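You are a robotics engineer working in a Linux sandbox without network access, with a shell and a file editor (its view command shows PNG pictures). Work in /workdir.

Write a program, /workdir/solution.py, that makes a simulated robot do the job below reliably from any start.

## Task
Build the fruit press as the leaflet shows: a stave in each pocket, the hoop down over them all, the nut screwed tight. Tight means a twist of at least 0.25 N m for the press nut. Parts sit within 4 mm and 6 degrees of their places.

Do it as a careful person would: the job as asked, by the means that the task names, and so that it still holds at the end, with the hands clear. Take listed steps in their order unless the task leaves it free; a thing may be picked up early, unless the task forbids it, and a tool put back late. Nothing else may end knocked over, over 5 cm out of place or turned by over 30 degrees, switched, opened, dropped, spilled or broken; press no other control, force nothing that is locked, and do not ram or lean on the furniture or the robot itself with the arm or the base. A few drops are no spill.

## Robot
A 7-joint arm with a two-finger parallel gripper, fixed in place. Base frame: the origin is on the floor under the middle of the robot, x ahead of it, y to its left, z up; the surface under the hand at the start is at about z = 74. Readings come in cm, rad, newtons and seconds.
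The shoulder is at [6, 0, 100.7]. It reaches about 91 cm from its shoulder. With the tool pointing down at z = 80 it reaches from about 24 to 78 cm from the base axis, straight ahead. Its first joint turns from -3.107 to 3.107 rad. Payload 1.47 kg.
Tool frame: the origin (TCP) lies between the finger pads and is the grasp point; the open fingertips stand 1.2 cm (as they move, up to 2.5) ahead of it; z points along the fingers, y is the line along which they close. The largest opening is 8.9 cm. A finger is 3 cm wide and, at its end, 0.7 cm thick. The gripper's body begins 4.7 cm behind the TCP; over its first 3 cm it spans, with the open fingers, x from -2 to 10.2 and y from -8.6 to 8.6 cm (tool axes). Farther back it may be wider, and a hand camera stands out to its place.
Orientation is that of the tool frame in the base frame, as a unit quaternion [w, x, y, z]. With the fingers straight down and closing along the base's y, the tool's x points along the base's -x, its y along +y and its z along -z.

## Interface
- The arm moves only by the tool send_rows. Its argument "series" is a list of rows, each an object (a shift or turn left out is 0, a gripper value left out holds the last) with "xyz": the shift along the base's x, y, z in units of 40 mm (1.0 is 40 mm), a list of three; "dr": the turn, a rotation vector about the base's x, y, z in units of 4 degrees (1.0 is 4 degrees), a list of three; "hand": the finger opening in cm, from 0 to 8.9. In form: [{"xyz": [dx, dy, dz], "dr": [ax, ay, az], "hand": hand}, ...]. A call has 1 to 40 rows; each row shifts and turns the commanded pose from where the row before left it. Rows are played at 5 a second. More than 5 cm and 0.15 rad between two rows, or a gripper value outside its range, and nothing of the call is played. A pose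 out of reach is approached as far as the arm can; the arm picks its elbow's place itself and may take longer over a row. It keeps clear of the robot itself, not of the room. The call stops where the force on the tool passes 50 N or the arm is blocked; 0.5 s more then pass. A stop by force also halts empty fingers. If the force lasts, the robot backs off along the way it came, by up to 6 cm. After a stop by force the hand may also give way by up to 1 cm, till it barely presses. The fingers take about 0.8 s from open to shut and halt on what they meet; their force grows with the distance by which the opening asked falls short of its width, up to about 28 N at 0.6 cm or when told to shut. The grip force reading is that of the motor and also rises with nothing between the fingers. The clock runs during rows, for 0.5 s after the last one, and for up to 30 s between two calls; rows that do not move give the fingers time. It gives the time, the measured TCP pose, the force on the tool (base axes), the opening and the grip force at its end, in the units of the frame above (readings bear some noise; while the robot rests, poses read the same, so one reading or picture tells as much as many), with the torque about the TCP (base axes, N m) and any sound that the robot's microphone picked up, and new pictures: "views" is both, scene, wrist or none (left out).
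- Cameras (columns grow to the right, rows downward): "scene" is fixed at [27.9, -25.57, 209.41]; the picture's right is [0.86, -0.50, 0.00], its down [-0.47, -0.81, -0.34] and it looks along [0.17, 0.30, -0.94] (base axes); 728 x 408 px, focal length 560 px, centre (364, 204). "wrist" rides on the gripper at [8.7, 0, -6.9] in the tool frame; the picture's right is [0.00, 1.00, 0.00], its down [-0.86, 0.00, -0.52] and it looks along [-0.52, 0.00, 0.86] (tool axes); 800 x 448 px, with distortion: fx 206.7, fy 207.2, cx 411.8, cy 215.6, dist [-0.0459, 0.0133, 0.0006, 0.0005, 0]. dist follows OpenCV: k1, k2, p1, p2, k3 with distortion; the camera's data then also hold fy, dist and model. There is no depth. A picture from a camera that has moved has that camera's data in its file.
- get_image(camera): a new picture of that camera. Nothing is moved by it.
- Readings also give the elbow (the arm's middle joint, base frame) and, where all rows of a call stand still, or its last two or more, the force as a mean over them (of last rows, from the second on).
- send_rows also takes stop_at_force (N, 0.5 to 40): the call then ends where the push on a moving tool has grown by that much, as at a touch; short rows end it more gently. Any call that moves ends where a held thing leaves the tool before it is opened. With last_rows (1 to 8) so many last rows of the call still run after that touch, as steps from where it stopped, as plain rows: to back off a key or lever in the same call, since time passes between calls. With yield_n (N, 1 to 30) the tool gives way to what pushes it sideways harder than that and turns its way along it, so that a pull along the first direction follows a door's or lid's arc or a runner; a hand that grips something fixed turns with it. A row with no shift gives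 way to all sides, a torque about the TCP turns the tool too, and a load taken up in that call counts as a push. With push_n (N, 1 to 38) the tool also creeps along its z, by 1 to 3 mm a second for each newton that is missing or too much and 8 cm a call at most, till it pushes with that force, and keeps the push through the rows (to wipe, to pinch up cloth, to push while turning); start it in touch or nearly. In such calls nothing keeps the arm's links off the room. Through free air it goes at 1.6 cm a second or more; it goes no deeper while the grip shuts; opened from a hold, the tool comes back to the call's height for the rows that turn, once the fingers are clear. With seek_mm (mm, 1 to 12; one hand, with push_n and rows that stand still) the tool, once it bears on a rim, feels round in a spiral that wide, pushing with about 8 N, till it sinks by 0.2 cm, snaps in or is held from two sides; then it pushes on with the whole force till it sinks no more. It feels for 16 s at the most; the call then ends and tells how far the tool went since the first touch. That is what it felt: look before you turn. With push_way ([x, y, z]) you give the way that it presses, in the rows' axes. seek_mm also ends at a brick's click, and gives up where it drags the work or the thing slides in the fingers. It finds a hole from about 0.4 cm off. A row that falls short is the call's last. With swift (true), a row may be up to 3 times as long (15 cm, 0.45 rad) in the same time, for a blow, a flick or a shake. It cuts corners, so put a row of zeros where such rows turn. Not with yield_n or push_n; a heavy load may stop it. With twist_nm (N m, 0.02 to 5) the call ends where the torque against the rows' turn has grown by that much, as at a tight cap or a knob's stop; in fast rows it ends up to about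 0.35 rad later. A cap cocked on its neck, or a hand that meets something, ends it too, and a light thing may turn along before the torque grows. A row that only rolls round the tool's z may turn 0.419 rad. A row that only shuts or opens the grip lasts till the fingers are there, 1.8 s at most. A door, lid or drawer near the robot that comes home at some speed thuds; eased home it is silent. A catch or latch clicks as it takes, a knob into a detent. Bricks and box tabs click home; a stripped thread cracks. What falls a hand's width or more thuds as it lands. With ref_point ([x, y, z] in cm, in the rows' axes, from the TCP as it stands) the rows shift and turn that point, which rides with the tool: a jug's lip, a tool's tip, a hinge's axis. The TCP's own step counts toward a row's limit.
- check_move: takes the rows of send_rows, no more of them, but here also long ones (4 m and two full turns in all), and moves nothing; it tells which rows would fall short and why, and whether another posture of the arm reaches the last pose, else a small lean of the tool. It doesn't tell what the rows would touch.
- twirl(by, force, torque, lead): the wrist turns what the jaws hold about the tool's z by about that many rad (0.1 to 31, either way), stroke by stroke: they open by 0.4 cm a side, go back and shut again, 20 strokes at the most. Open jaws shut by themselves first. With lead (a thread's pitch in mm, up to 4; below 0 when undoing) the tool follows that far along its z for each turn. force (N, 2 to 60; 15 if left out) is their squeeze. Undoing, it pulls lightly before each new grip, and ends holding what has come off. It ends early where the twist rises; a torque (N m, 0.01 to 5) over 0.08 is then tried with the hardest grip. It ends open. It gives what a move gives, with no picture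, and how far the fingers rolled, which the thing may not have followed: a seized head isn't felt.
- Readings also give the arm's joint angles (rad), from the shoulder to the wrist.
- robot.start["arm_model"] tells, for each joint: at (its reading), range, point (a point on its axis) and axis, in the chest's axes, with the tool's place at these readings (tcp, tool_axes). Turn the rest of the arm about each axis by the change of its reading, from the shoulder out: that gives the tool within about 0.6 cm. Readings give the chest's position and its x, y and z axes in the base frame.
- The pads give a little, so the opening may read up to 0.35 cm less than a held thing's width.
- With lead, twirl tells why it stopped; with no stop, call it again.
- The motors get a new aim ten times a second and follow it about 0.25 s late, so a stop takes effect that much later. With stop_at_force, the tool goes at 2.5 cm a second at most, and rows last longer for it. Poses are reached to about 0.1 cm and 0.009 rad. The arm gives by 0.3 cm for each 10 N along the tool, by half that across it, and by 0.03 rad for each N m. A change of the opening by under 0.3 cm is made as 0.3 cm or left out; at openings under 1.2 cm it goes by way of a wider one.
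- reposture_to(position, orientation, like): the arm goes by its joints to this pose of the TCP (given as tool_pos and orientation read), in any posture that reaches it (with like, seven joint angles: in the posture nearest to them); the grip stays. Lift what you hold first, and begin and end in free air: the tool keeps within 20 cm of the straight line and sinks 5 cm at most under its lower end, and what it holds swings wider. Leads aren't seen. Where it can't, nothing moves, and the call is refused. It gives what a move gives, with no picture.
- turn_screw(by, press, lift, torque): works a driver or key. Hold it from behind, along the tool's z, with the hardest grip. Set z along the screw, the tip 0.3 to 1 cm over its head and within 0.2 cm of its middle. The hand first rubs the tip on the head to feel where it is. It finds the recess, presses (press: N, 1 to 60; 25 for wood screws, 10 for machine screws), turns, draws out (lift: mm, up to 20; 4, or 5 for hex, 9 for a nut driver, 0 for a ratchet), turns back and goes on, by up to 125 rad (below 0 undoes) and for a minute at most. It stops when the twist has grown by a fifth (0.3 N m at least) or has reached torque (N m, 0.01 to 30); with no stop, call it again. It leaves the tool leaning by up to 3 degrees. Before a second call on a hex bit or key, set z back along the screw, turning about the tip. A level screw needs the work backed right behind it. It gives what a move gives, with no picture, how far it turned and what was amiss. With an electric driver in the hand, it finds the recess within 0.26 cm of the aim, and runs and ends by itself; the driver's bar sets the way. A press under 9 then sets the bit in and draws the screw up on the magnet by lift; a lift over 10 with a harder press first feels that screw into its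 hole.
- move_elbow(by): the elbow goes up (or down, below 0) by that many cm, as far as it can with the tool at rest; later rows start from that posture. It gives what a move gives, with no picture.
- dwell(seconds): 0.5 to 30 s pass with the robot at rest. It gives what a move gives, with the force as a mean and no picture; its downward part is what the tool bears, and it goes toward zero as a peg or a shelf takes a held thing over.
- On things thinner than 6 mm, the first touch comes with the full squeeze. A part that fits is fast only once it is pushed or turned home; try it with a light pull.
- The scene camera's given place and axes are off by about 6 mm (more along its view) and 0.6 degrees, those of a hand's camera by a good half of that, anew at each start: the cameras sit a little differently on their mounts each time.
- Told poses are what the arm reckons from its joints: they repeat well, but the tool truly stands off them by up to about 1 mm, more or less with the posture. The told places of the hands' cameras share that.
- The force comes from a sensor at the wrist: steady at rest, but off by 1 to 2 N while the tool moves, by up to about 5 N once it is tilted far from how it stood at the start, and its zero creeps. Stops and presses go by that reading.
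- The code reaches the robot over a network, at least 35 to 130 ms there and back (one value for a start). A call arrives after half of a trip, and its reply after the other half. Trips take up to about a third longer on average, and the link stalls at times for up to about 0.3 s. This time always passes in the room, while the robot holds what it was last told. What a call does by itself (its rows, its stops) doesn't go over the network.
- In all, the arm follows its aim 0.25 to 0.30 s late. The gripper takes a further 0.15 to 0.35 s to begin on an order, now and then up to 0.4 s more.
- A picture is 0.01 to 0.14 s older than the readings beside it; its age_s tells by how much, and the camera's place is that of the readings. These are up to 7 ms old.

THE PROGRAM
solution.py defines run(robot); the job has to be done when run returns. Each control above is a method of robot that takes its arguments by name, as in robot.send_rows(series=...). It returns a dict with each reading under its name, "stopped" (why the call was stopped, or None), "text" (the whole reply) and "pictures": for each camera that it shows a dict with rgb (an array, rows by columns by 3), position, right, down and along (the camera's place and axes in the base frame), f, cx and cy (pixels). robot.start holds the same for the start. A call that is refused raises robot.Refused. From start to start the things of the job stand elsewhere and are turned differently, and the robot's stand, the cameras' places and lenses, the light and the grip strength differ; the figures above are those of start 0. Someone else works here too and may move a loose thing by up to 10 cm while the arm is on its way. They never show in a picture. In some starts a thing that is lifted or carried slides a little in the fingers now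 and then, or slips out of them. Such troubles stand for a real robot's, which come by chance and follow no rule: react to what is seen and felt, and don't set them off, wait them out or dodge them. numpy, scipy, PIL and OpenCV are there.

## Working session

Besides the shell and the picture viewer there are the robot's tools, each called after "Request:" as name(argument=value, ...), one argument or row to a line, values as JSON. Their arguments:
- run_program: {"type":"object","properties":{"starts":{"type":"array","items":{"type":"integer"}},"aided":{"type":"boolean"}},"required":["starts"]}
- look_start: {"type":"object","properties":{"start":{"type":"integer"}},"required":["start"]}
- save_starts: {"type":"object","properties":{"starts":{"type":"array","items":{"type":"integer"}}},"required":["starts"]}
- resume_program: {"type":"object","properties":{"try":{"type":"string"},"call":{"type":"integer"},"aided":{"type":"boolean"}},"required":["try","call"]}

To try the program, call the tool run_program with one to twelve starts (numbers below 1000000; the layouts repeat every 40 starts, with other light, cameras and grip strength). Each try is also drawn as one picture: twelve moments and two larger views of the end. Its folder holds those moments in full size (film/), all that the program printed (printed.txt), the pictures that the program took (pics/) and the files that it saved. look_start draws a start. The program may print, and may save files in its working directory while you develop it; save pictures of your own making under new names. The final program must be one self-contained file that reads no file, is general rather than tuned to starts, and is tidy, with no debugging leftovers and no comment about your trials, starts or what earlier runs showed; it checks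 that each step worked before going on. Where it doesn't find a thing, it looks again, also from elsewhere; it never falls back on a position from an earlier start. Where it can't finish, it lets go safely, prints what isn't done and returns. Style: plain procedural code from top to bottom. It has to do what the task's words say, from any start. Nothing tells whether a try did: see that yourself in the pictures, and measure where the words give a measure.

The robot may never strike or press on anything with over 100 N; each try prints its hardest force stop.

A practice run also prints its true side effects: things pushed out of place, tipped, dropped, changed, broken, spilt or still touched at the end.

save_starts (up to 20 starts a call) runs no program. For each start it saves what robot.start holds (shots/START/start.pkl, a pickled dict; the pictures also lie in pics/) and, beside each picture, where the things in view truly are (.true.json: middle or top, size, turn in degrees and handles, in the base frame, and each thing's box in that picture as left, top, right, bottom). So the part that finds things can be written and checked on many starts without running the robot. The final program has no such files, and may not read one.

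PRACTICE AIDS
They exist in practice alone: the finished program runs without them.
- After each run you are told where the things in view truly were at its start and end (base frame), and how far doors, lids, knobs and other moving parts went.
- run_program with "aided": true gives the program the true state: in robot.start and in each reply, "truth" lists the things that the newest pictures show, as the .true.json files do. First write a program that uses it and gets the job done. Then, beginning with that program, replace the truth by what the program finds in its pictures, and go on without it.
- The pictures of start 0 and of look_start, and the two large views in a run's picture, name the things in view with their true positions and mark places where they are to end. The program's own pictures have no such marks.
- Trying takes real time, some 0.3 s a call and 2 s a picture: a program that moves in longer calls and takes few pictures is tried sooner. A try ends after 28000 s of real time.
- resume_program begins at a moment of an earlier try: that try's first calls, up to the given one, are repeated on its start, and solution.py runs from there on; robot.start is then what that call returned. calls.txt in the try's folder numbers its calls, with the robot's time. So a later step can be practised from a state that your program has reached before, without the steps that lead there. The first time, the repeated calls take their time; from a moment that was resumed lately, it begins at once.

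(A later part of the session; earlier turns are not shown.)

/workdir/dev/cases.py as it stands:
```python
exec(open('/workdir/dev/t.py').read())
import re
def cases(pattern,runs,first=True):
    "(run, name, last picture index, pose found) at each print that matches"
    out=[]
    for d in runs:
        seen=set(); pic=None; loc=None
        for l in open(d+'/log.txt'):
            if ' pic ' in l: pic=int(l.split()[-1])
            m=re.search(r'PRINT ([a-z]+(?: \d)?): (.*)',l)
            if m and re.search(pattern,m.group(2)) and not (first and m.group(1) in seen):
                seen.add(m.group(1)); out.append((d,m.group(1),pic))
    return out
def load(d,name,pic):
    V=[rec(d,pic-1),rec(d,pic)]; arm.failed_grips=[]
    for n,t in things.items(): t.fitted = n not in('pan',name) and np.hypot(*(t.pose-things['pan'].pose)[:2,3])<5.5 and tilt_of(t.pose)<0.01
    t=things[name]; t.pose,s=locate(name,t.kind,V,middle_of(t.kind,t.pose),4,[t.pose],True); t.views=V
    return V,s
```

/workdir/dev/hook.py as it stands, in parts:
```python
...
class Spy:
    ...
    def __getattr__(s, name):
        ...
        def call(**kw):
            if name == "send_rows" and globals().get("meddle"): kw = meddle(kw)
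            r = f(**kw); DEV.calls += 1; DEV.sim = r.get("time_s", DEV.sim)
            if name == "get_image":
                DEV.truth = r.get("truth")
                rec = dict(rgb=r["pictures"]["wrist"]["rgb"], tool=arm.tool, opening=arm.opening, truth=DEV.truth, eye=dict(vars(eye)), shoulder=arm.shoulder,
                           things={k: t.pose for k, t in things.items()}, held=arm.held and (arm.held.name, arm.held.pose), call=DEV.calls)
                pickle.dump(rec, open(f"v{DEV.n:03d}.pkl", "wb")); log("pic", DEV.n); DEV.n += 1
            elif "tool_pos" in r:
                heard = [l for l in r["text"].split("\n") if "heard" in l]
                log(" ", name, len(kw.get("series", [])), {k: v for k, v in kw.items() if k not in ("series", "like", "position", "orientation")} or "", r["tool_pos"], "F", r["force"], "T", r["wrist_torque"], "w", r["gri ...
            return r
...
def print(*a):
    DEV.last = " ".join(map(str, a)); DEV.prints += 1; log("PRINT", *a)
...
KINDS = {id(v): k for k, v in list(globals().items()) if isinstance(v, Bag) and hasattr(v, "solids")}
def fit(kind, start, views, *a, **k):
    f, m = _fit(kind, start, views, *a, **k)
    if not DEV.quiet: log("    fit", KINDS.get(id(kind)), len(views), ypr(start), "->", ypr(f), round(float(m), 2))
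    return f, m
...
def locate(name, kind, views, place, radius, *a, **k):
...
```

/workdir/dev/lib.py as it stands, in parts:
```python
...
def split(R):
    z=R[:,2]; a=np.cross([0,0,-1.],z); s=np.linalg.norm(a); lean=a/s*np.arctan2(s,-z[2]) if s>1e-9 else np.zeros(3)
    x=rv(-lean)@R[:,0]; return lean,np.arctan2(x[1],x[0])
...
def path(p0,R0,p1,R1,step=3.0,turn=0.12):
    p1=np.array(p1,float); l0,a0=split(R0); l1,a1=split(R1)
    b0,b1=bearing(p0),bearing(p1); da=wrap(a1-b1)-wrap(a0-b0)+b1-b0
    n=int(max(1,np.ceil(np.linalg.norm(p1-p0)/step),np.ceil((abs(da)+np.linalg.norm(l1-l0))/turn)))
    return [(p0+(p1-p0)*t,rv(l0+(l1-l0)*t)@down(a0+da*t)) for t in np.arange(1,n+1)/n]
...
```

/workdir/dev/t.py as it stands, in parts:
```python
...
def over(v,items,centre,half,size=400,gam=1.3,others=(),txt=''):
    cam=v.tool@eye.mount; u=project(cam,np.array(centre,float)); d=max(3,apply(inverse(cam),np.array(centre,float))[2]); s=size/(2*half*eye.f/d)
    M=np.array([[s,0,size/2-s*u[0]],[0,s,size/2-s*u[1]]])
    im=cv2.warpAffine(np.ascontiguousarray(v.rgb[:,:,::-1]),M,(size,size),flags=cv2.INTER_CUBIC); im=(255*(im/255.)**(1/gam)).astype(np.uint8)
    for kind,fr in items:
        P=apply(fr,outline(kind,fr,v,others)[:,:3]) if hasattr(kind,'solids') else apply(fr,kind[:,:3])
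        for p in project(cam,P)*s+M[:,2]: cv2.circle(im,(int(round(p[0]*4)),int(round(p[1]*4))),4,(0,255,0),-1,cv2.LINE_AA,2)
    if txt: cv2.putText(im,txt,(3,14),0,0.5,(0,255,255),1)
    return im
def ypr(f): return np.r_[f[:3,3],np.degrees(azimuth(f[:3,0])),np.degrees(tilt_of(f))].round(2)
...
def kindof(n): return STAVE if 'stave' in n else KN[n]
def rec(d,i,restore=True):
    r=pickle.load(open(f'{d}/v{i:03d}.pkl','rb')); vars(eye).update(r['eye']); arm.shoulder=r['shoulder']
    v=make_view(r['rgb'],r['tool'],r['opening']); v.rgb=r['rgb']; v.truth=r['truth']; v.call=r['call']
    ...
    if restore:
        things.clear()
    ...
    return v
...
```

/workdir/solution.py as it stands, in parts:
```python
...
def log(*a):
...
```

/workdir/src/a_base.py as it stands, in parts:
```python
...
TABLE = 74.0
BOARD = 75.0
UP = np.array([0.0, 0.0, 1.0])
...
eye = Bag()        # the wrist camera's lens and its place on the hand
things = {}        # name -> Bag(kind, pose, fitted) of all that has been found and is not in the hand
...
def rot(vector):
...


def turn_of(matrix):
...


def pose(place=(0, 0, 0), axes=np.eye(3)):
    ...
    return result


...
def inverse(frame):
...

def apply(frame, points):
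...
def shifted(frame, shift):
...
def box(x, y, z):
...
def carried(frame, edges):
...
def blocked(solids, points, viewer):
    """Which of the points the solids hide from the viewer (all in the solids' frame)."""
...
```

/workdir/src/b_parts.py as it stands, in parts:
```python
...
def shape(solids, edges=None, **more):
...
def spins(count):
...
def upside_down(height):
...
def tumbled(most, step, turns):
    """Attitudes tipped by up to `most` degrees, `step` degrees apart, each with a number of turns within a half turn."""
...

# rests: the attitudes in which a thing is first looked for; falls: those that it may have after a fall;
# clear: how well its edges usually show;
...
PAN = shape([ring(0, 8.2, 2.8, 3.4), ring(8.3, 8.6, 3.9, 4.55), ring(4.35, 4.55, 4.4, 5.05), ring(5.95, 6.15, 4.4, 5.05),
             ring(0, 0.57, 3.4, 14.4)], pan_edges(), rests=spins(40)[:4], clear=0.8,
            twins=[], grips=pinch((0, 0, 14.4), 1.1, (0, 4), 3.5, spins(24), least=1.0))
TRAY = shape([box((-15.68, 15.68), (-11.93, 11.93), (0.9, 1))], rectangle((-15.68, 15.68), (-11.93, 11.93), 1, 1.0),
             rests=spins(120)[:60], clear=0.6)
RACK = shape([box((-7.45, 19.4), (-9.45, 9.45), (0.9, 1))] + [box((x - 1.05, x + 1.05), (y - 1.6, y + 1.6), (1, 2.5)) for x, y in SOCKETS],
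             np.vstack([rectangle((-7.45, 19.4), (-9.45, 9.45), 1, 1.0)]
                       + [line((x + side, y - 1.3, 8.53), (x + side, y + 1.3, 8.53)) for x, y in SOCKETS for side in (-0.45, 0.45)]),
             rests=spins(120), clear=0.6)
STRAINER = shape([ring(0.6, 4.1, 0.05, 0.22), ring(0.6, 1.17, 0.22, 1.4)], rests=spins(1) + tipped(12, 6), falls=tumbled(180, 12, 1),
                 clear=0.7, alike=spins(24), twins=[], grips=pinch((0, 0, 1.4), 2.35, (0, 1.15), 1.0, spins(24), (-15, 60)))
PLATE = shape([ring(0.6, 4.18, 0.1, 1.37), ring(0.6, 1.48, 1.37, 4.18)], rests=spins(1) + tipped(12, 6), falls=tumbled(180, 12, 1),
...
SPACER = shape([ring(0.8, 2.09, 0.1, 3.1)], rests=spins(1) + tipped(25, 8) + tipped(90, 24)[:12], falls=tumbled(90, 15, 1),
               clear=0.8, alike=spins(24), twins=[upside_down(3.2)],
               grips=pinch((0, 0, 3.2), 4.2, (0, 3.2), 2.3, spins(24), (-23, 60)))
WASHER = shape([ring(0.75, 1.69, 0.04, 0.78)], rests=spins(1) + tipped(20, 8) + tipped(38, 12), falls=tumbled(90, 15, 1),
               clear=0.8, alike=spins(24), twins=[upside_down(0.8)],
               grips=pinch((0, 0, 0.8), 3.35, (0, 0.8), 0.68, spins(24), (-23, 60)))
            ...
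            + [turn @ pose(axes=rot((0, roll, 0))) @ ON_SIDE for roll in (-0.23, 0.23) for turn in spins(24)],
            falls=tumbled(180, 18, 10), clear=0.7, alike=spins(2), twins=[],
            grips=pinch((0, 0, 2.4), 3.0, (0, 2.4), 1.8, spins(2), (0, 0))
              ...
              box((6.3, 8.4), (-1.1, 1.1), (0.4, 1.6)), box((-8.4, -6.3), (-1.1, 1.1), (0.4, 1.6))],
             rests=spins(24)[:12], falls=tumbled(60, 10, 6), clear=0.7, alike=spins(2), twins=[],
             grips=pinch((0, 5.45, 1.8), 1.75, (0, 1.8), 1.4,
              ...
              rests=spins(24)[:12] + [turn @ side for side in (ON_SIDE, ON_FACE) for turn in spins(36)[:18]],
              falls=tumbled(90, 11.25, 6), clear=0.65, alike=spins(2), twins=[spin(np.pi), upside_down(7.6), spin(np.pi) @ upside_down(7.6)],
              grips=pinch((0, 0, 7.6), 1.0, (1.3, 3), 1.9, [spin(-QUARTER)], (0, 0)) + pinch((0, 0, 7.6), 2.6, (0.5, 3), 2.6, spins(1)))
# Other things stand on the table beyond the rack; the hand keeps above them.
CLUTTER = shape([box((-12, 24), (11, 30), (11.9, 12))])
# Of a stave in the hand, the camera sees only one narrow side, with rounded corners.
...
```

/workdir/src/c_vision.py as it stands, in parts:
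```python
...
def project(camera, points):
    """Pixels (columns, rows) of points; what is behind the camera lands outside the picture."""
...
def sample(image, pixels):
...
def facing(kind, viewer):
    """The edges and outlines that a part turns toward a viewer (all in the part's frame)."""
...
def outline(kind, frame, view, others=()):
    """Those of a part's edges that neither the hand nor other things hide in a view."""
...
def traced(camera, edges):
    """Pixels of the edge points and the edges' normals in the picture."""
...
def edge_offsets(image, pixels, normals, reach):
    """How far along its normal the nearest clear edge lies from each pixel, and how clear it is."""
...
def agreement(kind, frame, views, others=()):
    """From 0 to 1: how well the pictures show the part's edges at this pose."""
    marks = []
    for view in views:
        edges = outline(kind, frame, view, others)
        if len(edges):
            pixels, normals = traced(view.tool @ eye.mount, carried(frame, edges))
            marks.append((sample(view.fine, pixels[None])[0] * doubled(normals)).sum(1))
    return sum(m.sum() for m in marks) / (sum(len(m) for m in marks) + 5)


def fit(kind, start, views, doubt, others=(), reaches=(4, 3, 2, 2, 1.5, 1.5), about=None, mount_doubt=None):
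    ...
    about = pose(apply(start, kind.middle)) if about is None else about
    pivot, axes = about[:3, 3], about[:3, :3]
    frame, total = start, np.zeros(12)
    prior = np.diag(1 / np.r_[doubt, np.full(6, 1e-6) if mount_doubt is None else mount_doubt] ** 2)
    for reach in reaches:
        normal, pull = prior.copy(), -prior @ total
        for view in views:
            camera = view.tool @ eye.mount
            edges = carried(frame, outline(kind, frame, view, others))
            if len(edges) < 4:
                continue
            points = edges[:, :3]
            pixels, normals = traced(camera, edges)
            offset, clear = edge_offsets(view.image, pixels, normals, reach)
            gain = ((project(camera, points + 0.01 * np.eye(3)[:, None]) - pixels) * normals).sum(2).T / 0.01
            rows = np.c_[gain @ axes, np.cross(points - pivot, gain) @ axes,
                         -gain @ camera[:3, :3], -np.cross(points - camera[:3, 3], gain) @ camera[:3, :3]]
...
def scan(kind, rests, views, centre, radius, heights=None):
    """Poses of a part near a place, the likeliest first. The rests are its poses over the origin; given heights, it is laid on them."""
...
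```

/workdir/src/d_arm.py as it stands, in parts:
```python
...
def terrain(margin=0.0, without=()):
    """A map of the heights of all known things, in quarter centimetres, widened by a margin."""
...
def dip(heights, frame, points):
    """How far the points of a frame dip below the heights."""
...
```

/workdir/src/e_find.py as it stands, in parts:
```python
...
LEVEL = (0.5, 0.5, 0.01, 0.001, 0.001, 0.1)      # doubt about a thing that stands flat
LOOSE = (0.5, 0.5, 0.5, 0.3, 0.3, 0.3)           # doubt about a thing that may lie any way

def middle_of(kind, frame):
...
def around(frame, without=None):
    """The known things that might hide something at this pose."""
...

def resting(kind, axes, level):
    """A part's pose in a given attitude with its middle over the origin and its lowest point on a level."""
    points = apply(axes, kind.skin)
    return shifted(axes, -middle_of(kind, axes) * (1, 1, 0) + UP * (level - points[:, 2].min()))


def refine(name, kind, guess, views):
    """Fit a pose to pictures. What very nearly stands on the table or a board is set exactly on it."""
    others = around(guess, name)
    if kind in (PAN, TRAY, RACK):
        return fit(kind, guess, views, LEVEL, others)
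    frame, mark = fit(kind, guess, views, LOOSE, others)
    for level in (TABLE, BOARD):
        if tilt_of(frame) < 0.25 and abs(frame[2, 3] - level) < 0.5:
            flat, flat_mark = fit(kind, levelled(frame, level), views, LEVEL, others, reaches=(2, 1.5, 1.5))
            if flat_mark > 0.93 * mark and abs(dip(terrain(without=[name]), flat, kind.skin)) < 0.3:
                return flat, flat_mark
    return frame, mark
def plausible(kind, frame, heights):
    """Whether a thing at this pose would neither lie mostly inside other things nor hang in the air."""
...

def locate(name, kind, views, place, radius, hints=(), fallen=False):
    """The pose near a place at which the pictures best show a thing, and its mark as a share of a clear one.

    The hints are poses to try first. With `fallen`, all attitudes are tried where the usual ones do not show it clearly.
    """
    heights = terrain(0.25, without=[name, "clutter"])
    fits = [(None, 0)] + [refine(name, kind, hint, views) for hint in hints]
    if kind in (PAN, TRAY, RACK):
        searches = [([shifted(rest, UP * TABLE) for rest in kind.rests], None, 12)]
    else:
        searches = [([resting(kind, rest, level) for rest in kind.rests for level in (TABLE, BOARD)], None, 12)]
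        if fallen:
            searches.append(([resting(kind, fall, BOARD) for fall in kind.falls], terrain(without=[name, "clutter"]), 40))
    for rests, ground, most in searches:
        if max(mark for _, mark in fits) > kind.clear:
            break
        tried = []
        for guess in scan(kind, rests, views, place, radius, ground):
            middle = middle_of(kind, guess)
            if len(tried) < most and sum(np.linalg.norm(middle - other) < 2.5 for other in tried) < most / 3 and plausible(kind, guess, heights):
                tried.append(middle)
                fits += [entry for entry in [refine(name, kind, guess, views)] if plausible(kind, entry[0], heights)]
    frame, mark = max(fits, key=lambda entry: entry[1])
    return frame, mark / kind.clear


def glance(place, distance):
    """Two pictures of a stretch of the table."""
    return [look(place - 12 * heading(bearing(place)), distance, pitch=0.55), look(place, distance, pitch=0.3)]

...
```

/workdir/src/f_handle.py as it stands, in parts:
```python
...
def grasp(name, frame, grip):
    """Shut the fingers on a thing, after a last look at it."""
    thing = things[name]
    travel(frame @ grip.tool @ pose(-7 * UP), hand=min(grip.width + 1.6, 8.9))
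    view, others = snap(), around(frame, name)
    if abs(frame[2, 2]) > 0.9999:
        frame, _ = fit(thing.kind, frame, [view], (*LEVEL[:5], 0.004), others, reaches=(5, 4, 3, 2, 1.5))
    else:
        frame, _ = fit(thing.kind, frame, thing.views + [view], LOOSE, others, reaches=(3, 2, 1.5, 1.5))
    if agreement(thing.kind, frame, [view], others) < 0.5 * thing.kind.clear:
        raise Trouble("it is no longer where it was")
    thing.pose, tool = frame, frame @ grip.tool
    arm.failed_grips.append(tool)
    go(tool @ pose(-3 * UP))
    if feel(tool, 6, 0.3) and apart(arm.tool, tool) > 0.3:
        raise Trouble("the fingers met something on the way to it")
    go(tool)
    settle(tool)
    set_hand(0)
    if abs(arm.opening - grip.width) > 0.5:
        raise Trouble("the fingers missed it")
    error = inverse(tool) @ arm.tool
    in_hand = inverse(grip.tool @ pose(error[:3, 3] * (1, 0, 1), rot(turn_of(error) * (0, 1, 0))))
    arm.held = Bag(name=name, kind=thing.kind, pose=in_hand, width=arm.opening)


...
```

View /tmp/m.png

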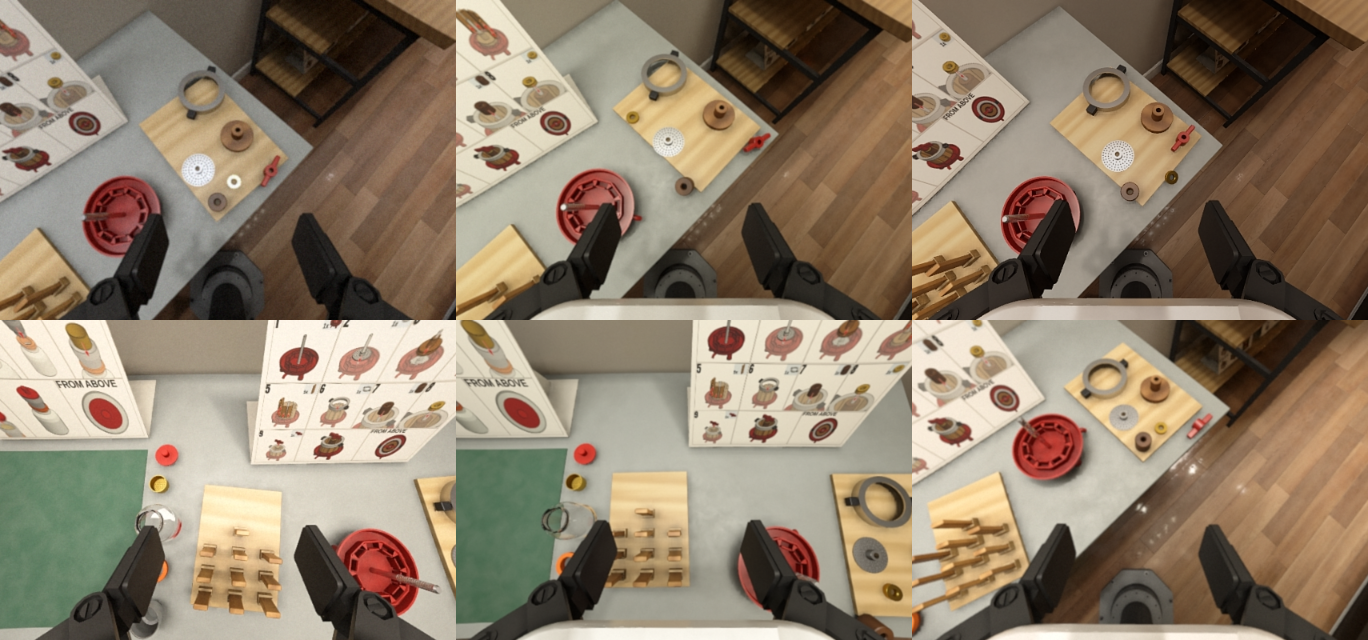

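```bash
cd /workdir; cat > dev/tint.py <<'E'
exec(open('/workdir/dev/t.py').read())
import re,os
def faces(kind,frame,views,others=()):
    cols=[]
    pts=kind.skin[::5]
    for view in views:
        k=Bag(solids=kind.solids,edges=np.c_[pts,0*pts])
        e=outline(k,frame,view,others)
        if len(e): cols.append(sample(view.image,project(view.tool@eye.mount,apply(frame,e[:,:3]))[None])[0])
    return np.vstack(cols) if cols else np.ones((1,3))
def clarity(kind,frame,views,others=()):
    c=[]
    for view in views:
        e=outline(kind,frame,view,others)
        if len(e): c.append(edge_offsets(view.image,*traced(view.tool@eye.mount,carried(frame,e)),1.5)[1])
    return np.concatenate(c).mean()
out=[]
for d in sorted(glob.glob('/workdir/runs/021_*')+glob.glob('/workdir/runs/019_*')+glob.glob('/workdir/runs/017_*')):
    pic=None; seen=set()
    for l in open(d+'/log.txt'):
        if ' pic ' in l: pic=int(l.split()[-1])
        m=re.search(r'LOCATE ([a-z]+(?: \d)?) 4 \[([^\]]*)\] ([\d.]+)',l)
        if not m or m.group(1) in('pan','rack','tray'): continue
        name=m.group(1); p=np.array(m.group(2).split(),float); key=(name,tuple((p[:2]/2).round()))
        if key in seen: continue
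        seen.add(key)
        try: V=[rec(d,pic-1),rec(d,pic)]
        except Exception as e: continue
        kind=kindof(name); fr=None
        if os.path.exists(f'{d}/v{pic+1:03d}.pkl'):
            r=pickle.load(open(f'{d}/v{pic+1:03d}.pkl','rb'))
            if name in r['things'] and np.linalg.norm(r['things'][name][:3,3]-p[:3])<0.05: fr=r['things'][name]
        if fr is None:
            if not d.split('/')[-1].startswith('021'): continue
            fr,s=locate(name,kind,V,middle_of(kind,things[name].pose),4,[things[name].pose],True)
        o=re.search(r'truth off ([\d.]+)',l); off=float(o.group(1)) if o else -1
        oth=around(fr,name)
        out.append(dict(d=d,pic=pic,name=name,fr=fr,share=float(m.group(3)),off=off,cols=faces(kind,fr,V,oth),clar=clarity(kind,fr,V,oth)))
pickle.dump(out,open('/workdir/dev/tint.pkl','wb')); print(len(out))
E
time python3 dev/tint.py
```

```text
106
real	3m33.857s
user	3m31.678s
sys	0m0.505s
```

```bash
cd /workdir; cat > /tmp/a.py <<'E'
import pickle,numpy as np,collections
np.set_printoptions(precision=2,suppress=True,linewidth=170)
O=pickle.load(open('/workdir/dev/tint.pkl','rb'))
for kind in 'stave strainer plate hoop spacer washer nut'.split():
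    print('==',kind); n=0
    for o in sorted([o for o in O if o['name'].startswith(kind)],key=lambda o:(o['off']>1.2,o['off'])):
        c=o['cols']+8; t=np.c_[np.log(c[:,0]/c[:,1]),np.log(c[:,1]/c[:,2])]
        true=o['off']<1.2
        n+=true
        if true and n>(14 if kind=='stave' else 5): continue
        if not true and kind=='stave' and o['share']<0.78: continue
        print(o['d'][-11:],'T' if true else 'F',o['share'],'cl %.2f'%o['clar'],'rg',np.percentile(t[:,0],[20,50,80]),'gb',np.percentile(t[:,1],[20,50,80]),'g',np.percentile(c[:,1],[20,80]).round())
E
python3 /tmp/a.py | sed -E 's/ +/ /g; s/\[ /[/g; s/ \]/]/g'
```

```text
== stave
021_start24 T 0.99 cl 0.81 rg [0.24 0.35 0.4] gb [0.33 0.48 0.56] g [61. 102.]
/021_start4 T 0.9 cl 0.82 rg [0.14 0.22 0.29] gb [0.16 0.26 0.37] g [78. 105.]
021_start12 T 1.03 cl 0.85 rg [0.21 0.29 0.35] gb [0.29 0.4 0.51] g [66. 106.]
021_start24 T 1.06 cl 0.88 rg [0.26 0.32 0.35] gb [0.33 0.48 0.55] g [87. 109.]
021_start12 T 1.16 cl 0.92 rg [0.16 0.2 0.25] gb [0.3 0.35 0.42] g [80. 158.]
/021_start4 T 1.06 cl 0.88 rg [0.16 0.23 0.29] gb [0.18 0.27 0.41] g [72. 103.]
021_start12 T 1.33 cl 0.94 rg [0.16 0.21 0.26] gb [0.32 0.36 0.48] g [103. 190.]
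021_start12 T 1.21 cl 0.91 rg [0.18 0.21 0.28] gb [0.32 0.38 0.47] g [90. 161.]
021_start12 T 1.16 cl 0.89 rg [0.14 0.19 0.27] gb [0.25 0.31 0.48] g [90. 119.]
021_start24 T 1.29 cl 0.95 rg [0.2 0.34 0.39] gb [0.24 0.49 0.58] g [67. 121.]
021_start24 T 1.04 cl 0.88 rg [0.27 0.3 0.35] gb [0.4 0.44 0.54] g [92. 144.]
/021_start4 T 1.03 cl 0.90 rg [0.2 0.23 0.3] gb [0.25 0.29 0.35] g [53. 127.]
/021_start4 T 1.01 cl 0.88 rg [0.2 0.24 0.28] gb [0.24 0.3 0.37] g [88. 130.]
/021_start4 T 1.26 cl 0.93 rg [0.22 0.26 0.3] gb [0.28 0.37 0.43] g [84. 130.]
/021_start4 F 0.85 cl 0.77 rg [0.06 0.24 0.31] gb [0.09 0.37 0.49] g [80. 107.]
/021_start4 F 0.78 cl 0.78 rg [0.27 0.71 1.2] gb [0.01 0.06 0.19] g [23. 99.]
021_start24 F 0.78 cl 0.67 rg [0.25 0.57 0.81] gb [0.06 0.1 0.11] g [53. 148.]
021_start12 F 0.8 cl 0.76 rg [0.28 0.65 1.02] gb [0.09 0.13 0.18] g [36. 130.]
021_start12 F 0.82 cl 0.70 rg [0.2 0.47 0.61] gb [0.08 0.1 0.12] g [89. 168.]
021_start12 F 0.97 cl 0.73 rg [0.11 0.14 0.16] gb [0.26 0.31 0.35] g [131. 151.]
021_start12 F 0.89 cl 0.54 rg [0.11 0.15 0.18] gb [0.27 0.31 0.4] g [136. 220.]
021_start24 F 0.87 cl 0.73 rg [0.15 0.52 1.15] gb [0.09 0.1 0.13] g [33. 148.]
021_start12 F 0.87 cl 0.62 rg [0.03 0.06 0.18] gb [0.14 0.18 0.31] g [83. 172.]
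021_start12 F 0.81 cl 0.63 rg [0.01 0.02 0.13] gb [0.1 0.13 0.29] g [113. 165.]
021_start12 F 0.87 cl 0.65 rg [0.1 0.13 0.18] gb [0.26 0.3 0.41] g [144. 194.]
021_start12 F 0.91 cl 0.67 rg [0.01 0.11 0.14] gb [0.12 0.26 0.31] g [121. 156.]
021_start12 F 0.87 cl 0.86 rg [0.35 0.79 1.43] gb [0.12 0.17 0.22] g [18. 100.]
/021_start4 F 0.82 cl 0.83 rg [0.33 0.48 0.79] gb [-0.01 0.01 0.03] g [53. 125.]
021_start12 F 0.97 cl 0.70 rg [0.01 0.08 0.1] gb [0.1 0.21 0.24] g [173. 190.]
021_start12 F 0.88 cl 0.66 rg [0.02 0.09 0.18] gb [0.13 0.23 0.38] g [104. 171.]
021_start12 F 0.92 cl 0.67 rg [0.01 0.09 0.12] gb [0.1 0.23 0.28] g [167. 184.]
021_start12 F 0.96 cl 0.68 rg [0.01 0.08 0.11] gb [0.1 0.22 0.26] g [147. 190.]
021_start12 F 0.87 cl 0.69 rg [0.01 0.15 0.18] gb [0.12 0.35 0.4] g [100. 135.]
021_start12 F 0.93 cl 0.68 rg [0.01 0.09 0.12] gb [0.1 0.22 0.29] g [152. 178.]
/021_start4 F 0.83 cl 0.75 rg [0.15 0.43 0.8] gb [0.03 0.04 0.06] g [49. 145.]
== strainer
021_start27 T 1.1 cl 0.89 rg [-0.01 -0. 0.03] gb [-0.01 0. 0.05] g [173. 259.]
021_start36 T 1.08 cl 0.90 rg [0.01 0.02 0.06] gb [0.02 0.04 0.09] g [190. 259.]
/021_start4 T 1.07 cl 0.85 rg [-0. 0.01 0.04] gb [-0. 0.01 0.05] g [110. 259.]
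021_start24 T 1.09 cl 0.86 rg [0.01 0.06 0.09] gb [0.01 0.06 0.09] g [105. 251.]
021_start32 T 1.1 cl 0.87 rg [-0.12 -0.11 -0.09] gb [-0.04 -0.02 0.] g [130. 248.]
021_start36 F 0.69 cl 0.61 rg [0.28 0.63 0.92] gb [0.08 0.11 0.16] g [49. 161.]
021_start27 F 0.7 cl 0.61 rg [0.23 0.44 0.85] gb [0.03 0.05 0.1] g [55. 189.]
021_start24 F 0.74 cl 0.63 rg [0.31 0.65 1.04] gb [0.08 0.11 0.14] g [32. 141.]
021_start32 F 0.67 cl 0.61 rg [0.12 0.34 0.8] gb [-0.02 0. 0.05] g [36. 163.]
== plate
/021_start4 T 0.96 cl 0.89 rg [0.21 0.25 0.34] gb [0.2 0.27 0.36] g [53. 117.]
021_start24 T 1.03 cl 0.90 rg [0.29 0.33 0.42] gb [0.28 0.35 0.44] g [43. 106.]
021_start24 T 1.05 cl 0.93 rg [0.29 0.33 0.43] gb [0.28 0.35 0.45] g [45. 117.]
021_start12 T 0.98 cl 0.86 rg [0.24 0.28 0.37] gb [0.29 0.36 0.47] g [53. 125.]
021_start24 F 0.55 cl 0.90 rg [0.02 0.06 0.12] gb [0.02 0.05 0.08] g [92. 225.]
== hoop
/021_start4 T 1.16 cl 0.86 rg [-0.01 0.01 0.04] gb [-0. 0.02 0.05] g [130. 195.]
021_start12 T 1.18 cl 0.91 rg [0.01 0.03 0.05] gb [0.05 0.09 0.11] g [134. 216.]
021_start24 T 1.32 cl 0.97 rg [0.04 0.09 0.13] gb [0.04 0.09 0.16] g [108. 227.]
021_start12 T 1.32 cl 0.96 rg [0.02 0.03 0.08] gb [0.06 0.1 0.17] g [126. 237.]
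/021_start4 T 1.28 cl 0.96 rg [-0. 0.02 0.05] gb [-0.01 0.02 0.07] g [111. 227.]
021_start12 F 0.72 cl 0.73 rg [0.18 0.37 0.61] gb [0.1 0.13 0.36] g [64. 149.]
/021_start4 F 0.71 cl 0.70 rg [0.15 0.43 0.69] gb [0.01 0.04 0.08] g [52. 132.]
021_start24 F 0.8 cl 0.75 rg [0.22 0.4 0.62] gb [0.09 0.16 0.44] g [57. 140.]
== spacer
/021_start4 T 0.64 cl 0.85 rg [0.06 0.12 0.45] gb [0.05 0.07 0.13] g [57. 137.]
/021_start4 T 0.88 cl 0.88 rg [0.07 0.12 0.15] gb [0.31 0.62 0.7] g [142. 207.]
/021_start4 T 1.04 cl 0.93 rg [0.18 0.27 0.33] gb [0.14 0.23 0.34] g [39. 84.]
021_start12 T 1.1 cl 0.92 rg [0.16 0.26 0.33] gb [0.19 0.27 0.34] g [44. 87.]
021_start24 T 1.08 cl 0.94 rg [0.25 0.37 0.44] gb [0.19 0.33 0.47] g [44. 83.]
/021_start4 F 0.47 cl 0.50 rg [-0.01 0. 0.09] gb [0.02 0.03 0.16] g [131. 158.]
/021_start4 F 0.45 cl 0.63 rg [0.09 0.23 0.45] gb [0.01 0.13 0.27] g [41. 157.]
/021_start4 F 0.51 cl 0.56 rg [-0. 0.02 0.12] gb [0.03 0.06 0.2] g [82. 150.]
021_start12 F 0.43 cl 0.57 rg [0.11 0.24 0.47] gb [0.09 0.22 0.34] g [47. 151.]
/021_start4 F 0.45 cl 0.60 rg [0.18 0.33 0.49] gb [-0.01 0.05 0.21] g [52. 125.]
/021_start4 F 0.5 cl 0.56 rg [0.12 0.15 0.18] gb [0.22 0.28 0.35] g [117. 159.]
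/021_start4 F 0.84 cl 0.75 rg [0.02 0.38 0.57] gb [0.02 0.26 0.6] g [96. 117.]
== washer
021_start12 T 1.11 cl 0.97 rg [0.04 0.1 0.19] gb [0.23 0.34 0.65] g [129. 238.]
021_start24 T 0.98 cl 0.90 rg [0.24 0.35 0.38] gb [0.46 0.85 1.03] g [26. 82.]
== nut
021_start12 T 1.06 cl 0.88 rg [0.67 1.07 1.33] gb [0.19 0.25 0.33] g [26. 62.]
021_start12 T 0.45 cl 0.63 rg [0.17 0.25 0.41] gb [0.14 0.25 0.33] g [54. 151.]
021_start12 T 1.02 cl 0.93 rg [0.54 0.78 1.18] gb [0.15 0.2 0.29] g [42. 85.]
021_start24 T 1.06 cl 0.92 rg [0.4 0.68 1.05] gb [0.15 0.25 0.38] g [34. 88.]
```

```bash
cd /workdir; grep -n -A46 "LOCATE strainer 14" runs/021_start36/log.txt | sed -E "s/ +/ /g; s/send_rows/sr/; s/ J \[[^]]*\]//; s/\[ /[/g" | grep -v "fit STRAINER 1.*0\.[01][0-9]*$" | cut -c1-170 | head -50; cat > /tmp/m.py <<'E'
exec(open('/workdir/dev/t.py').read())
d='/workdir/runs/021_start36'; ims=[]
for i in (20,21,22):
    v=rec(d,i); ims.append(cv2.resize(v.rgb[:,150:680,::-1],(456,386)))
cv2.imwrite('/tmp/m.png',np.hstack(ims))
E
python3 /tmp/m.py
```

```text
83:[54 188s] LOCATE strainer 14 [65.11 21.84 73.86 -0.01 3.61] 0.92 27s truth off 0.12 tilt 0
84-[54 188s] STEP inspect strainer
85-[55 212s] sr 13 [60.09, 22.04, 89.67] F [-0.1, 0.1, -0.2] T [0.0, -0.03, 0.01] w 8.87 
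86-[56 212s] pic 18
87-[57 215s] sr 13 [64.08, 21.52, 83.14] F [-0.1, 0.0, 0.2] T [0.02, -0.02, 0.01] w 8.87 
88-[58 215s] pic 19
89-[58 215s] LOCATE strainer 4 [65.08 21.9 74.08 0.31 0.63] 0.99 3s truth off 0.10 tilt 0
90-[58 215s] PLAN strainer [65.08 21.9 74.08 0.31 0.63] w 2.35 pitch 0 goal [55.92 29.15 77.4 38.8 0. ] True
91-[58 215s] STEP grasp strainer
92-[59 220s] sr 3 [64.11, 21.48, 85.71] F [-0.1, 0.2, 0.1] T [-0.01, -0.01, 0.01] w 8.87 
93-[60 224s] sr 12 [65.1, 22.0, 83.94] F [-0.2, -0.2, 0.1] T [0.05, -0.03, 0.01] w 3.93 
94-[61 224s] pic 20
95-[61 224s] fit STRAINER 1 [65.08 21.9 74.08 0.31 0.63] -> [65.06 21.89 74.08 0.31 0.63] 0.62
96-[62 225s] sr 4 [65.1, 21.98, 79.98] F [0.0, -0.1, 0.2] T [0.03, 0.0, 0.01] w 3.93 
97-[63 228s] sr 12 {'stop_at_force': 6} [65.11, 21.96, 76.99] F [-0.4, 0.3, 0.3] T [-0.03, -0.07, 0.02] w 3.93 
98-[64 229s] sr 3 [65.11, 21.96, 77.02] F [0.0, 0.1, 0.5] T [-0.01, -0.01, 0.02] w 3.93 
99-[65 231s] sr 3 [65.11, 21.96, 77.02] F [-0.2, 0.1, 0.4] T [-0.01, -0.04, 0.02] w 3.93 
100-[66 232s] sr 3 [65.11, 21.97, 77.02] F [-0.2, 0.2, 0.5] T [-0.02, -0.03, 0.02] w 3.93 
101-[67 233s] sr 3 [65.07, 21.88, 76.92] F [-0.2, 0.1, 0.2] T [0.0, -0.03, 0.02] w 3.93 
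102-[68 234s] sr 1 [65.08, 21.88, 76.92] F [0.2, 0.4, 0.3] T [-0.03, 0.01, 0.01] w 2.31 
103-[69 236s] sr 4 [65.0, 21.89, 78.1] F [0.0, 0.2, -0.7] T [-0.02, -0.01, 0.01] w 2.31 
104-[69 236s] STEP hover 
105-[70 240s] sr 18 [55.97, 29.22, 92.29] F [0.0, 0.2, -0.8] T [-0.01, 0.0, 0.01] w 2.31 
106-[71 240s] pic 21
107-[71 240s] fit PAN 1 [55.92 29.15 74. -36.2 0. ] -> [55.93 29.21 74. -36.25 0. ] 0.92
```

View /tmp/m.png

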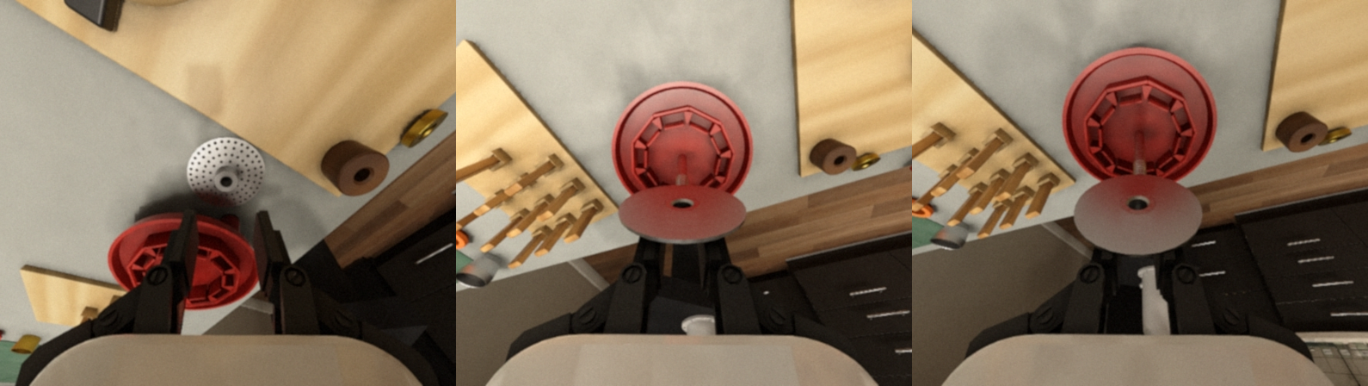

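```bash
cd /workdir; cp -r src /tmp/src_ctx5; cat > /tmp/ed.py <<'E'
import re
def sub(f,a,b,n=1):
    s=open(f).read(); assert s.count(a)>=1,(f,a[:60]); assert n==0 or s.count(a)==n,(f,a[:60],s.count(a)); open(f,'w').write(s.replace(a,b))
def fn(f,name,new):
    s=open(f).read(); m=re.search(r'^def %s\(.*?(?=^\S|\Z)'%name,s,re.S|re.M) if False else re.search(r'^def %s\(.*?\n(?=\n\n\S|\n*\Z)'%name,s,re.S|re.M)
    assert m,(f,name); open(f,'w').write(s[:m.start()]+new.strip('\n')+'\n'+s[m.end():])
A,B,C,D,E_,F,Z=['/workdir/src/%s.py'%n for n in 'a_base b_parts c_vision d_arm e_find f_handle z_run'.split()]
E
cp /tmp/ed.py dev/ed.py; cat > /tmp/e1.py <<'E'
exec(open('/workdir/dev/ed.py').read())
# colours
sub(B,'''# rests: the attitudes''','''# Colours: log(red / green), log(green / blue), and how far a pixel may be from these.
WOOD, GREY, RED, BRASS = (0.27, 0.34, 0.22), (0.01, 0.04, 0.2), (0.9, 0.2, 0.55), (0.2, 0.6, 0.5)

# rests: the attitudes''')
sub(B,'''falls=tumbled(180, 12, 1),
                 clear=0.7, alike''','''falls=tumbled(72, 12, 1),
                 clear=0.7, colour=GREY, alike''')
sub(B,'''falls=tumbled(180, 12, 1),
              clear=0.8, alike''','''falls=tumbled(108, 12, 1),
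              clear=0.8, colour=WOOD, alike''')
sub(B,'''clear=0.8, alike=spins(24), twins=[upside_down(3.2)]''','''clear=0.8, colour=WOOD, alike=spins(24), twins=[upside_down(3.2)]''')
sub(B,'''clear=0.8, alike=spins(24), twins=[upside_down(0.8)]''','''clear=0.8, colour=BRASS, alike=spins(24), twins=[upside_down(0.8)]''')
sub(B,'''falls=tumbled(180, 18, 10), clear=0.7,''','''falls=tumbled(180, 18, 10), clear=0.7, colour=RED,''')
sub(B,'''falls=tumbled(60, 10, 6), clear=0.7,''','''falls=tumbled(60, 10, 6), clear=0.7, colour=GREY,''')
sub(B,'''falls=tumbled(90, 11.25, 6), clear=0.65, alike=spins(2), twins''','''falls=tumbled(90, 11.25, 6), clear=0.65, colour=WOOD, alike=spins(2),
              twins''')
sub(B,'box((-12, 24), (11, 30), (11.9, 12))','box((-14, 26), (11, 45), (11.9, 12))')
fn(C,'outline','''
def in_sight(kind, points, view, others):
    """Which points of a part lie in the picture, hidden neither by the hand nor by other things."""
    camera = view.tool @ eye.mount
    pixels = project(camera, points)
    rows, columns = view.image.shape[:2]
    seen = (pixels > 6).all(1) & (pixels[:, 0] < columns - 6) & (pixels[:, 1] < rows - 65)
    screens = [(view.hand, view.tool)] + [(other.kind.solids, other.pose) for other in others]
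    if view.held and view.held.kind.solids is not kind.solids:
        screens.append((view.held.kind.solids, view.tool @ view.held.pose))
    for solids, place in screens:
        back = inverse(place)
        seen &= ~blocked(solids, apply(back, points), apply(back, camera[:3, 3]))
    return seen


def outline(kind, frame, view, others):
    """Those of a part's edges that a view shows, in the base frame."""
    edges = carried(frame, facing(kind, apply(inverse(frame), (view.tool @ eye.mount)[:3, 3])))
    return edges[in_sight(kind, edges[:, :3], view, others)]
''')
sub(C,'traced(view.tool @ eye.mount, carried(frame, edges))','traced(view.tool @ eye.mount, edges)')
sub(C,'edges = carried(frame, outline(kind, frame, view, others))','edges = outline(kind, frame, view, others)')
sub(C,'''def fit(kind''','''def likeness(kind, frame, views, others):
    """Up to 1: whether a part at this pose has its own colour in the pictures, and sharper edges than a shadow."""
    points, sharpness, colours = apply(frame, kind.skin[::7]), [[0.0]], [np.ones((1, 3))]
    for view in views:
        camera, edges = view.tool @ eye.mount, outline(kind, frame, view, others)
        if len(edges):
            sharpness.append(edge_offsets(view.image, *traced(camera, edges), 1.5)[1])
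            colours.append(sample(view.image, project(camera, points)[None])[0][in_sight(kind, points, view, others)])
    tints = -np.diff(np.log(np.vstack(colours) + 8))
    coloured = np.mean(np.linalg.norm(tints - kind.colour[:2], axis=1) < kind.colour[2])
    return min(1, np.concatenate(sharpness).mean() / 0.82) ** 2 * min(1, 0.5 + coloured)


def fit(kind''')
fn(E_,'resting','''
def resting(kind, axes, level):
    """A part's pose in a given attitude with its middle over the origin, lying on a level."""
    points = apply(axes, kind.skin)
    return shifted(axes, -middle_of(kind, axes) * (1, 1, 0) + UP * (level + 0.05 - points[:, 2].min()))


def squared(frame):
    """The nearest attitude that has one of its axes upright."""
    axis = frame[:3, abs(frame[2, :3]).argmax()]
    turn = np.cross(axis * np.sign(axis[2]), UP)
    return pose(axes=rot(turn / np.sinc(np.arccos(min(abs(axis[2]), 1)) / np.pi)) @ frame[:3, :3])


def angle_between(one, other):
    return np.linalg.norm(turn_of(one @ inverse(other)))
''')
fn(E_,'refine','''
def refine(name, kind, guess, views, ground):
    """Fit a pose to pictures and judge it. A part cannot sink into the ground; what lies nearly flat on it is laid flat."""
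    others = around(guess, name)
    if kind in (PAN, TRAY, RACK):
        return fit(kind, guess, views, LEVEL, others)
    frame, mark = fit(kind, guess, views, LOOSE, others)
    middle, sunk = middle_of(kind, frame), dip(ground, frame, kind.skin)
    for level in (TABLE, BOARD):
        flat = shifted(resting(kind, squared(frame), level), middle * (1, 1, 0))
        if angle_between(flat, frame) < 0.25 and abs(middle_of(kind, flat)[2] - middle[2]) < 0.6:
            flat, flat_mark = fit(kind, flat, views, LEVEL, others, reaches=(3, 2, 1.5, 1.5))
            if flat_mark > 0.93 * mark and abs(dip(ground, flat, kind.skin)) < 0.3:
                return flat, flat_mark * likeness(kind, flat, views, others)
    if sunk > 0:
        frame, mark = fit(kind, shifted(frame, UP * sunk), views, PROPPED, others, reaches=(3, 2, 1.5, 1.5))
    return frame, mark * likeness(kind, frame, views, others)
''')
sub(E_,'''LOOSE = (''','''PROPPED = (0.5, 0.5, 0.01, 0.005, 0.005, 0.1)    # doubt about a thing that leans at a known height
LOOSE = (''')
fn(E_,'locate','''
def locate(name, kind, views, place, radius, hints=(), fallen=False):
    """The pose near a place at which the pictures best show a thing, and its mark as a share of a clear one.

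    The hints are poses to try first. With `fallen`, all attitudes are tried where the usual ones do not show it clearly.
    """
    heights = terrain(0.25, without=[name])
    ground = cv2.erode(terrain(without=set(things) - {"rack", "tray"}), np.ones((3, 3)))
    fits = [(None, 0)] + [refine(name, kind, hint, views, ground) for hint in hints]
    if kind in (PAN, TRAY, RACK):
        searches = [([shifted(rest, UP * TABLE) for rest in kind.rests], None, 12)]
    else:
        searches = [([resting(kind, rest, level) for rest in kind.rests for level in (TABLE, BOARD)], None, 12)]
        if fallen:
            searches.append(([resting(kind, fall, BOARD) for fall in kind.falls], terrain(without=[name]), 40))
    for rests, support, most in searches:
        if max(mark for _, mark in fits) > kind.clear:
            break
        tried = []
        for guess in scan(kind, rests, views, place, radius, support):
            middle = middle_of(kind, guess)
            fresh = len(tried) < most and sum(np.linalg.norm(middle - other) < 2.5 for other in tried) < most / 3
            if fresh and plausible(kind, guess, heights):
                tried.append(middle)
                frame, mark = refine(name, kind, guess, views, ground)
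                fits.append((frame, mark * plausible(kind, frame, heights)))
    frame, mark = max(fits, key=lambda entry: entry[1])
    return frame, mark / kind.clear
''')
sub(F,'if abs(frame[2, 2]) > 0.9999:','if angle_between(frame, squared(frame)) < 0.01:')
E
python3 /tmp/e1.py; sed -i 's/P=apply(fr,outline(kind,fr,v,others)\[:,:3\])/P=outline(kind,fr,v,others)[:,:3]/' dev/t.py
cat > /tmp/a.py <<'E'
exec(open('/workdir/dev/t.py').read())
O=pickle.load(open('/workdir/dev/tint.pkl','rb')); R={}
for o in O:
    V=[rec(o['d'],o['pic']-1),rec(o['d'],o['pic'])]; n=o['name']; k=kindof(n)
    ground=cv2.erode(terrain(without=set(things)-{"rack","tray"}),np.ones((3,3)))
    f,m=refine(n,k,o['fr'],V,ground); ok=plausible(k,f,terrain(0.25,without=[n]))
    R.setdefault((n.split()[0],o['off']<1.2),[]).append((o['share'],round(m/k.clear*ok,2)))
for k in sorted(R): print(k,' '.join('%.2f>%.2f'%x for x in sorted(R[k],key=lambda x:x[1]*(1 if k[1] else -1))[:10]))
E
python3 /tmp/a.py
```

```text
('hoop', False) 0.80>0.50 0.72>0.42 0.71>0.42
('hoop', True) 1.16>1.16 1.18>1.18 1.28>1.28 1.32>1.32 1.32>1.32
('nut', True) 0.45>0.19 1.02>1.01 1.06>1.05 1.06>1.07
('plate', False) 0.55>0.28
('plate', True) 0.96>0.95 0.98>0.98 1.03>1.03 1.05>1.05
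('spacer', False) 0.45>0.26 0.50>0.23 0.43>0.20 0.45>0.20 0.51>0.09 0.47>0.09 0.84>0.00
('spacer', True) 0.88>0.00 0.64>0.46 0.95>0.94 0.98>0.98 1.03>1.02 1.04>1.04 1.05>1.05 1.08>1.08 1.10>1.10
('stave', False) 0.97>0.74 0.85>0.72 0.78>0.58 0.87>0.55 0.91>0.54 0.96>0.50 0.93>0.48 0.87>0.45 0.97>0.44 0.82>0.42
('stave', True) 1.15>0.60 0.90>0.89 0.99>0.94 1.00>0.99 1.03>1.03 1.06>1.05 1.04>1.05 1.06>1.06 1.09>1.08 1.01>1.08
('strainer', False) 0.67>0.32 0.70>0.24 0.69>0.21 0.74>0.20
('strainer', True) 1.03>0.26 1.02>0.98 0.99>0.98 1.07>1.07 1.07>1.07 1.08>1.08 1.09>1.09 1.10>1.10 1.10>1.10 1.10>1.10
('washer', True) 0.98>0.98 1.11>1.11
```

```bash
cd /workdir; cat > /tmp/a.py <<'E'
exec(open('/workdir/dev/t.py').read())
O=pickle.load(open('/workdir/dev/tint.pkl','rb')); ims=[]
for o in O:
    if not((o['name'][:5]=='stave' and o['share'] in(1.15,0.97,0.85)) or (o['name']=='spacer' and o['share']==0.64)): continue
    V=[rec(o['d'],o['pic']-1),rec(o['d'],o['pic'])]; n=o['name']; k=kindof(n)
    ground=cv2.erode(terrain(without=set(things)-{"rack","tray"}),np.ones((3,3)))
    f,m=refine(n,k,o['fr'],V,ground)
    if m/k.clear>0.9 or m/k.clear<0.45: continue
    print(o['d'],o['pic'],n,o['off'],ypr(o['fr']),ypr(f),m/k.clear,likeness(k,f,V,around(f,n)),dip(ground,o['fr'],k.skin))
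    ims.append(np.vstack([over(v,[(k,f)],middle_of(k,f),7,300) for v in V]))
cv2.imwrite('/tmp/m.png',np.hstack(ims))
E
python3 /tmp/a.py
```

```text
/workdir/runs/021_start12 44 stave 1 7.01 [ 30.71  26.87  75.97 136.71  44.45] [ 30.77  26.94  76.05 136.76  42.56] 0.7424558257416627 0.7775244091640241 -0.12535373259838423
/workdir/runs/021_start4 86 stave 5 0.5 [  39.97   23.51   74.19 -121.27   91.8 ] [  40.08   23.48   75.18 -121.56   91.85] 0.5986114614829471 0.7483189933293867 0.9851617623779276
/workdir/runs/021_start4 110 stave 9 2.99 [30.65 18.28 74.76 85.89 41.14] [31.34 18.28 74.73 84.26 37.38] 0.7227425808033036 0.8732558145085992 0.04849241563334772
/workdir/runs/021_start4 241 spacer -1 [  72.53   35.73   75.93 -150.69   89.25] [  72.43   35.83   76.14 -147.01   90.  ] 0.46457375911846027 0.7433011789924973 0.15648888061991784
```

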